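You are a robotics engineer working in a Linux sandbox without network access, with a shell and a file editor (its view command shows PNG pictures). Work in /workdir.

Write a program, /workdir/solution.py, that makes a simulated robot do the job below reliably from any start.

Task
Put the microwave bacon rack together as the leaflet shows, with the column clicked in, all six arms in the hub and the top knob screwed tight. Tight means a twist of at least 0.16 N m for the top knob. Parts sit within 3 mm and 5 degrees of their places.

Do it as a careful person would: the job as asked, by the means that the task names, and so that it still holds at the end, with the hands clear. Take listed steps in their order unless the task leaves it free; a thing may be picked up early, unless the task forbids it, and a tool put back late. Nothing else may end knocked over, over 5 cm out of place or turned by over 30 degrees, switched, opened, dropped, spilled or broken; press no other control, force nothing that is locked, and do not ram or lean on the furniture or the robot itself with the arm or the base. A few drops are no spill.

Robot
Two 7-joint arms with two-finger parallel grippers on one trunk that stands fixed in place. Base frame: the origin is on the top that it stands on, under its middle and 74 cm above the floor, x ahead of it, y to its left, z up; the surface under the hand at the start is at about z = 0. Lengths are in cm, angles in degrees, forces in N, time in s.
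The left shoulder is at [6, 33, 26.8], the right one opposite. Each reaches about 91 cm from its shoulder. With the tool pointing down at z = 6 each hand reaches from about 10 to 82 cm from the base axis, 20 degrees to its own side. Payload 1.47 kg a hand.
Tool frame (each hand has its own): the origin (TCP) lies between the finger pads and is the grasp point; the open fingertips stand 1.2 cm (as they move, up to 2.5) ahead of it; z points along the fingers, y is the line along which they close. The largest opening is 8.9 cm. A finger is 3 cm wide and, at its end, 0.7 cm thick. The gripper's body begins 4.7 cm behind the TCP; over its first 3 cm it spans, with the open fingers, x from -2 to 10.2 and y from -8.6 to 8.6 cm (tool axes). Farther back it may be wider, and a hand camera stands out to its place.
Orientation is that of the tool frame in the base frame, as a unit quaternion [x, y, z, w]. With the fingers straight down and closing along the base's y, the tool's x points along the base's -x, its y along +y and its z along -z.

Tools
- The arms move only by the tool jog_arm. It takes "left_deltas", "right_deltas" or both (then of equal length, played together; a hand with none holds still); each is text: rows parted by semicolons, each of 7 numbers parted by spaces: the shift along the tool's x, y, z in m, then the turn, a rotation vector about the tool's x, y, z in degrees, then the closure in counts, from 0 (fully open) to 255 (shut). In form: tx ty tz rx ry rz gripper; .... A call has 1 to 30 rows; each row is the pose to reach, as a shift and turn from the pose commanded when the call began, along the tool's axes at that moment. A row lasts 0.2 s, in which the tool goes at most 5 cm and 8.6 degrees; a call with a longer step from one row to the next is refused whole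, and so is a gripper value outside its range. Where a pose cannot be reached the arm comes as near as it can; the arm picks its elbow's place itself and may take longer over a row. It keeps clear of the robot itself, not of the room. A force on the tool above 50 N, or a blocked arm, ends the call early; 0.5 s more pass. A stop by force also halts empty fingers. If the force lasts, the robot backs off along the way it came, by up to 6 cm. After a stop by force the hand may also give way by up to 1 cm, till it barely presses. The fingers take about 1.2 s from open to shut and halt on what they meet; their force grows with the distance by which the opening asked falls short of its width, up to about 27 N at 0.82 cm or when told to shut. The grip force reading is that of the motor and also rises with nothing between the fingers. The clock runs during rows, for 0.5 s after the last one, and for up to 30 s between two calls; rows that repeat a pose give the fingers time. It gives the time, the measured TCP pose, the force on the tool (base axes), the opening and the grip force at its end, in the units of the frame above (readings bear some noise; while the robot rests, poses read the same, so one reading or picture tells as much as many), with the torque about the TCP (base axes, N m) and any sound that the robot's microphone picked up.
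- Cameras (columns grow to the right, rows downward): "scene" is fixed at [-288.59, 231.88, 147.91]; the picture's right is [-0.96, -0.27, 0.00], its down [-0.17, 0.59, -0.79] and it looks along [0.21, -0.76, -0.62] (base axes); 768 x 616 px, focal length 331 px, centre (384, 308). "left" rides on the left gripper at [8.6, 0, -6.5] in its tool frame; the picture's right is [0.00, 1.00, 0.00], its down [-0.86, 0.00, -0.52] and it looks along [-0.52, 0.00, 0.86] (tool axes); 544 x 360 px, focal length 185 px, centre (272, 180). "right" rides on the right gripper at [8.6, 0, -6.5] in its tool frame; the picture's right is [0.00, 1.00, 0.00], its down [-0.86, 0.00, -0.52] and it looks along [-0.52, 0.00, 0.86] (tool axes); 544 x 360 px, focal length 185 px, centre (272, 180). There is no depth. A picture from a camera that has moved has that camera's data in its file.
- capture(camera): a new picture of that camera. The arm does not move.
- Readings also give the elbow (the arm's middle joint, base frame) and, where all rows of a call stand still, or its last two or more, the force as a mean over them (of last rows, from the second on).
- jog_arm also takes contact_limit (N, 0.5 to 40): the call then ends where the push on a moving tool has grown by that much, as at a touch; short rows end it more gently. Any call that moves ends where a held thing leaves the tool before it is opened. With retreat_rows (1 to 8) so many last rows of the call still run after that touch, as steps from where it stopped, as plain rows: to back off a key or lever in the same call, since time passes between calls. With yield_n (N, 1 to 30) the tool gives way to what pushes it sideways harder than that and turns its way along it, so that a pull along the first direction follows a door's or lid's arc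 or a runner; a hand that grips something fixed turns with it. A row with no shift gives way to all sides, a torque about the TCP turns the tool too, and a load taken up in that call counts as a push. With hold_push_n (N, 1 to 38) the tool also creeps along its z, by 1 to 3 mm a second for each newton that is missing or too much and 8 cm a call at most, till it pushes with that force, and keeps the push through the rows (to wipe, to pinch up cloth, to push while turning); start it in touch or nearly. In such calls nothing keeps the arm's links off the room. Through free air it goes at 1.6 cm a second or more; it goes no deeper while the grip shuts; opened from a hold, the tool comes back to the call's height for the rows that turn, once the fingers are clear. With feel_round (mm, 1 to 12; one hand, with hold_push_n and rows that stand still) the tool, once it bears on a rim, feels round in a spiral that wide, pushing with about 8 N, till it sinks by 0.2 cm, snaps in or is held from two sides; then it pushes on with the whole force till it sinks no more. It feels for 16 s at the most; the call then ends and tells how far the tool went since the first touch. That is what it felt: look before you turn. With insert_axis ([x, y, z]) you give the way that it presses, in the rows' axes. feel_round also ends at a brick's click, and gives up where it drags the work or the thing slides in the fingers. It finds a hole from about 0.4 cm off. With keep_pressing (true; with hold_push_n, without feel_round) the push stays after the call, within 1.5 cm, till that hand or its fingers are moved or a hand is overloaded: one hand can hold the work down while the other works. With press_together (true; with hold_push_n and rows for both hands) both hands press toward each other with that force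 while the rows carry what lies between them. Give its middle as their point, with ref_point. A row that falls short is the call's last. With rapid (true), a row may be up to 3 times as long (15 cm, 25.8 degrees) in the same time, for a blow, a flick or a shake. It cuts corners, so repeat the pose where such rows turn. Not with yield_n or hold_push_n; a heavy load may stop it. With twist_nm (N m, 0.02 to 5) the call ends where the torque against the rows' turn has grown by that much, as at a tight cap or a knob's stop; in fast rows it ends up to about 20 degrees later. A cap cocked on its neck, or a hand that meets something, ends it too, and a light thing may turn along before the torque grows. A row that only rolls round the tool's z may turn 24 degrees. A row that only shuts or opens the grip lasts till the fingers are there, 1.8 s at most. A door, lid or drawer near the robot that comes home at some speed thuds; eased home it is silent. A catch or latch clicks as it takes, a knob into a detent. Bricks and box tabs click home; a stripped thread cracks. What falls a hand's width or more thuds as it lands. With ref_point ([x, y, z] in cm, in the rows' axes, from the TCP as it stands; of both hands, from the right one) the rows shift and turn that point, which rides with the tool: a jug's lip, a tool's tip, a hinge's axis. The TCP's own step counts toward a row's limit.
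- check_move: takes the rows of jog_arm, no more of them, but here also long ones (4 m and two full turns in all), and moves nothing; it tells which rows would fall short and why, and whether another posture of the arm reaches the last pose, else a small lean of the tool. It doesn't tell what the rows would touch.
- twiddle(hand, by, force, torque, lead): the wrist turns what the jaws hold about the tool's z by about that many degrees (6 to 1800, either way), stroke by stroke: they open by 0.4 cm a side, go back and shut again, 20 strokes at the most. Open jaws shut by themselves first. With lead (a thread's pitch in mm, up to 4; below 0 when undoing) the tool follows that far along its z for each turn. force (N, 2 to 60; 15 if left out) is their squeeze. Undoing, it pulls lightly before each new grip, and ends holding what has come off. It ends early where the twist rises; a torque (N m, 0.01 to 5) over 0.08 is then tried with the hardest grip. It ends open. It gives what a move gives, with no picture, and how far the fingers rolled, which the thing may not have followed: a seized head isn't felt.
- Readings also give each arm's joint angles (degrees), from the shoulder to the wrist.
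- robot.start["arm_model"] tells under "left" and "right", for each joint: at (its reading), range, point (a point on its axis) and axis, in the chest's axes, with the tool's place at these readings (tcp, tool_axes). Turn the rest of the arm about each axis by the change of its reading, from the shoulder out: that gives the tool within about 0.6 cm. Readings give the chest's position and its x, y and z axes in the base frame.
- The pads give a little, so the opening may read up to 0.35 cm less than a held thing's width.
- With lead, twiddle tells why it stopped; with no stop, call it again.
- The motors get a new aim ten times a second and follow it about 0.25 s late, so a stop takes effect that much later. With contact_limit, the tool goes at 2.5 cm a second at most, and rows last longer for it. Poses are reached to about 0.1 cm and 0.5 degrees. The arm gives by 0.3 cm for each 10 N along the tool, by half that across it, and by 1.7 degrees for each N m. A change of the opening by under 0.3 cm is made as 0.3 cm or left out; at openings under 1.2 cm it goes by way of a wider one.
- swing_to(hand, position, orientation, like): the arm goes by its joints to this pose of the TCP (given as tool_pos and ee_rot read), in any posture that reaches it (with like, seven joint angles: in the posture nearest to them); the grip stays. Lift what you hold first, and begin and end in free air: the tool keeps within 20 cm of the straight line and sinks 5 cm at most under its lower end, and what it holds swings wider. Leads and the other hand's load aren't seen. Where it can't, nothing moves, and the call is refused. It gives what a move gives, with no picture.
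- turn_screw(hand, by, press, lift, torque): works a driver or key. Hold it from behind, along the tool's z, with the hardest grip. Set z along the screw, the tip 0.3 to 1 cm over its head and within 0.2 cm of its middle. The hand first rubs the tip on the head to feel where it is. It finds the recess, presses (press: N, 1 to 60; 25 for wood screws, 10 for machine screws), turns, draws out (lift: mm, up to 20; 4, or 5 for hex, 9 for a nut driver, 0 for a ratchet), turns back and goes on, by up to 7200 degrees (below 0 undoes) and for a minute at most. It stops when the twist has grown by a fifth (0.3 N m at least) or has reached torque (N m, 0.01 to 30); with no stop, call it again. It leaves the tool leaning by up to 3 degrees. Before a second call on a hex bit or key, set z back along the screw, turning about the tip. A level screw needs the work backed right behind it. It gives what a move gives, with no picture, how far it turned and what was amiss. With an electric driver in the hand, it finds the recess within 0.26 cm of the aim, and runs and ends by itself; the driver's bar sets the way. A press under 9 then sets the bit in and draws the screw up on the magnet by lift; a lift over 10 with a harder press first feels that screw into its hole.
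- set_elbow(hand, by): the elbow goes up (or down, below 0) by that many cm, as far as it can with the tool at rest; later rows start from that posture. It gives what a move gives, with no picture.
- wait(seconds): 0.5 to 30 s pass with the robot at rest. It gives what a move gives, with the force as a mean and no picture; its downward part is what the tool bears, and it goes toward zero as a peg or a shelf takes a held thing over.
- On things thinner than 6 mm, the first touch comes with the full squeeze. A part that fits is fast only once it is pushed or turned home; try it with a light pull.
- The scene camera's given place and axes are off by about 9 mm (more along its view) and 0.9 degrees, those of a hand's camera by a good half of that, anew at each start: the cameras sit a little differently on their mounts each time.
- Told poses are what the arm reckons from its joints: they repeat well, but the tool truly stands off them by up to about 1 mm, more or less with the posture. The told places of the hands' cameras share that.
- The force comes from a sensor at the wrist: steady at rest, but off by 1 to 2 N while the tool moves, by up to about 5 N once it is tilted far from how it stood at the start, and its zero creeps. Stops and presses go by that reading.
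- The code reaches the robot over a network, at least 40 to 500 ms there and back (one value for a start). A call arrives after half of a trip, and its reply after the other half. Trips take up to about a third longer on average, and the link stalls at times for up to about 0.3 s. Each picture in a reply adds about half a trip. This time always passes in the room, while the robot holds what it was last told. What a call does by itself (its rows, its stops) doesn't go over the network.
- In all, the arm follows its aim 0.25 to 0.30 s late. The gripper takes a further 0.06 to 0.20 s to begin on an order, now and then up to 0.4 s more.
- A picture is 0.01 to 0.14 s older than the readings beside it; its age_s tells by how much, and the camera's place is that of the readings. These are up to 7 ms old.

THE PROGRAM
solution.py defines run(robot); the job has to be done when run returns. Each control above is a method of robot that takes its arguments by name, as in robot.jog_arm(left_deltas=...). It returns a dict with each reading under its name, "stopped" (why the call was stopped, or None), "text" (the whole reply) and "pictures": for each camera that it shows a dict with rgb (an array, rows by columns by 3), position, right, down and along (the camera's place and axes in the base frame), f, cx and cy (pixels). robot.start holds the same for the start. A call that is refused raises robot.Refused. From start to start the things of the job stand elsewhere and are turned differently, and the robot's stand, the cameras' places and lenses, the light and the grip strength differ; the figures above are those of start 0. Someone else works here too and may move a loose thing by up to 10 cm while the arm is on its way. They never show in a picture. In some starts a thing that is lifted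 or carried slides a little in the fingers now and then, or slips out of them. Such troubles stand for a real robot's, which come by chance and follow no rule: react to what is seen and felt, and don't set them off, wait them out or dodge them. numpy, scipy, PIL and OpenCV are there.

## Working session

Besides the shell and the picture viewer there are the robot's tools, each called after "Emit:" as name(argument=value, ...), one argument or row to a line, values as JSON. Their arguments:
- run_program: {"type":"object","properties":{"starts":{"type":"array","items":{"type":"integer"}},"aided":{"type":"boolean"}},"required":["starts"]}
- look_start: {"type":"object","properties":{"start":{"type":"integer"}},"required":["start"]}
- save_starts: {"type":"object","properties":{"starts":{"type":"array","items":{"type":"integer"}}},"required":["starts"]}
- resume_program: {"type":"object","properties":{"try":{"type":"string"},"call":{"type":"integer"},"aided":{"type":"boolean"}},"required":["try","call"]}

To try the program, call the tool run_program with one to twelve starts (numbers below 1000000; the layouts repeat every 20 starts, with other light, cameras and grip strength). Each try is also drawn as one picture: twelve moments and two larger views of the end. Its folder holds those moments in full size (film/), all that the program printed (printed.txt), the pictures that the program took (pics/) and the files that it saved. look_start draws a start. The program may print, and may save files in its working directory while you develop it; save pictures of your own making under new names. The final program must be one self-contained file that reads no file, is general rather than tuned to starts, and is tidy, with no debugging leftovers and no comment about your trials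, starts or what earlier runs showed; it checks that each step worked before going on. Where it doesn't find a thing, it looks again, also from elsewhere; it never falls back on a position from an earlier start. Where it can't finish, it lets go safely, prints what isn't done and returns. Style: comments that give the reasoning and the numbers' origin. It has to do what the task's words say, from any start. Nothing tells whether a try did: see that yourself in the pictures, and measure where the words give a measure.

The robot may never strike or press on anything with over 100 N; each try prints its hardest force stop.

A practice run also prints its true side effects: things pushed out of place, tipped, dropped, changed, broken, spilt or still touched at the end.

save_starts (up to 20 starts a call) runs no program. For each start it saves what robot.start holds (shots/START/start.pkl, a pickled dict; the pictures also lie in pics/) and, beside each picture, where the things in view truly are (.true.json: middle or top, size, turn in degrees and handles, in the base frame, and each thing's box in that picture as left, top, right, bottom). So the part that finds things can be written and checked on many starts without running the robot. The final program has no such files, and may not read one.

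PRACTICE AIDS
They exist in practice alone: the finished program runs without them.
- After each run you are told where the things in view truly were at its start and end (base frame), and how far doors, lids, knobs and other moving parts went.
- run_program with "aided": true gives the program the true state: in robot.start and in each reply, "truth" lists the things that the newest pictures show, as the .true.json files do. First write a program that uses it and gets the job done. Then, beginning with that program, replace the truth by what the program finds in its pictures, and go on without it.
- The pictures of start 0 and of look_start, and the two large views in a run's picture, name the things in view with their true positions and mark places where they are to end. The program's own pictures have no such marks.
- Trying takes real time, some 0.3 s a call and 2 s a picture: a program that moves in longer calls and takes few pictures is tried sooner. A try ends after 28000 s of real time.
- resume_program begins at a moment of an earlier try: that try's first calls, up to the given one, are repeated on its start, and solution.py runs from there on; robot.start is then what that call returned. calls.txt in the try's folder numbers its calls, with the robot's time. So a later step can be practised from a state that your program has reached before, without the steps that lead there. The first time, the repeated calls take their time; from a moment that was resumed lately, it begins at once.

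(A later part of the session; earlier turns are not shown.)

View /tmp/a.png

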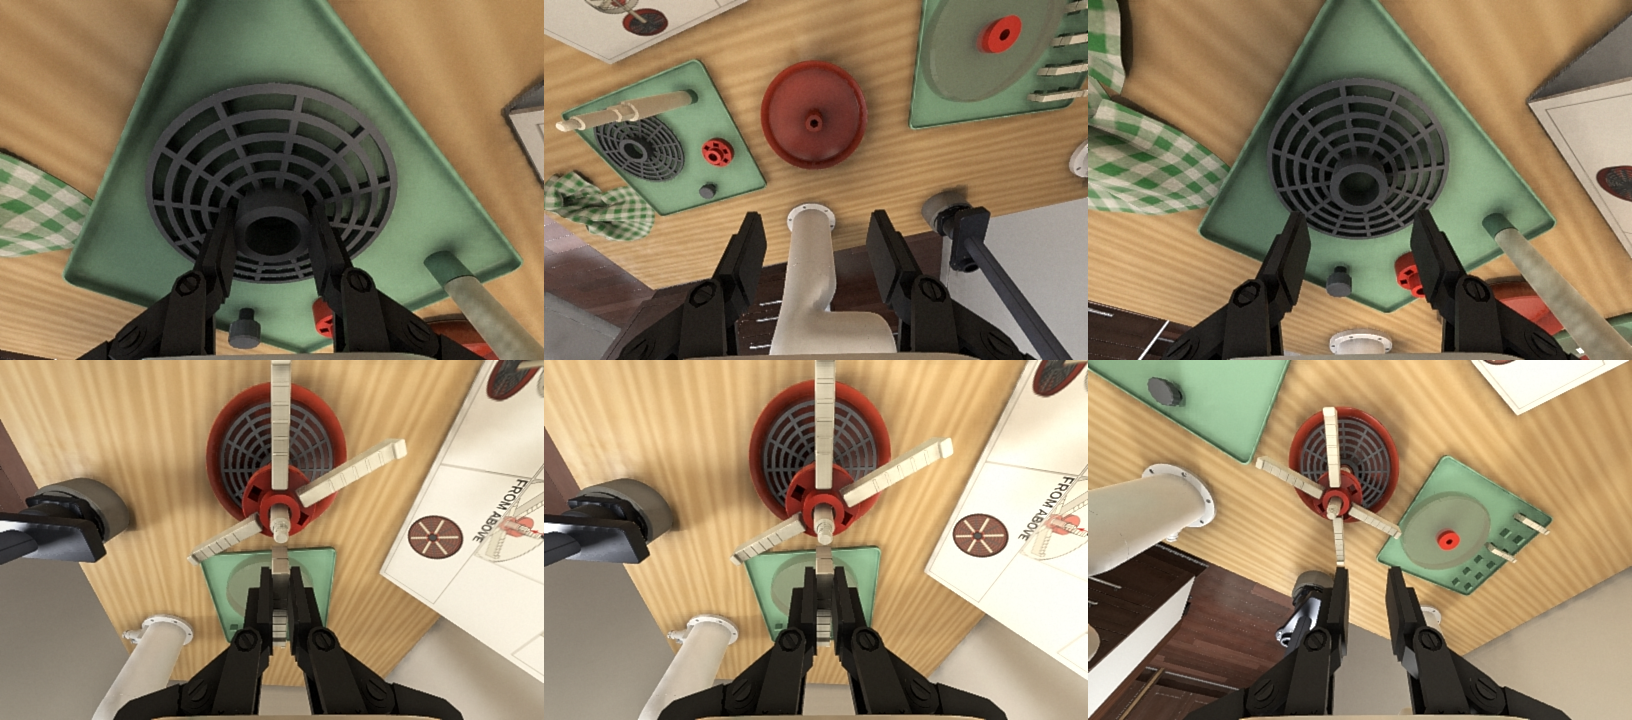

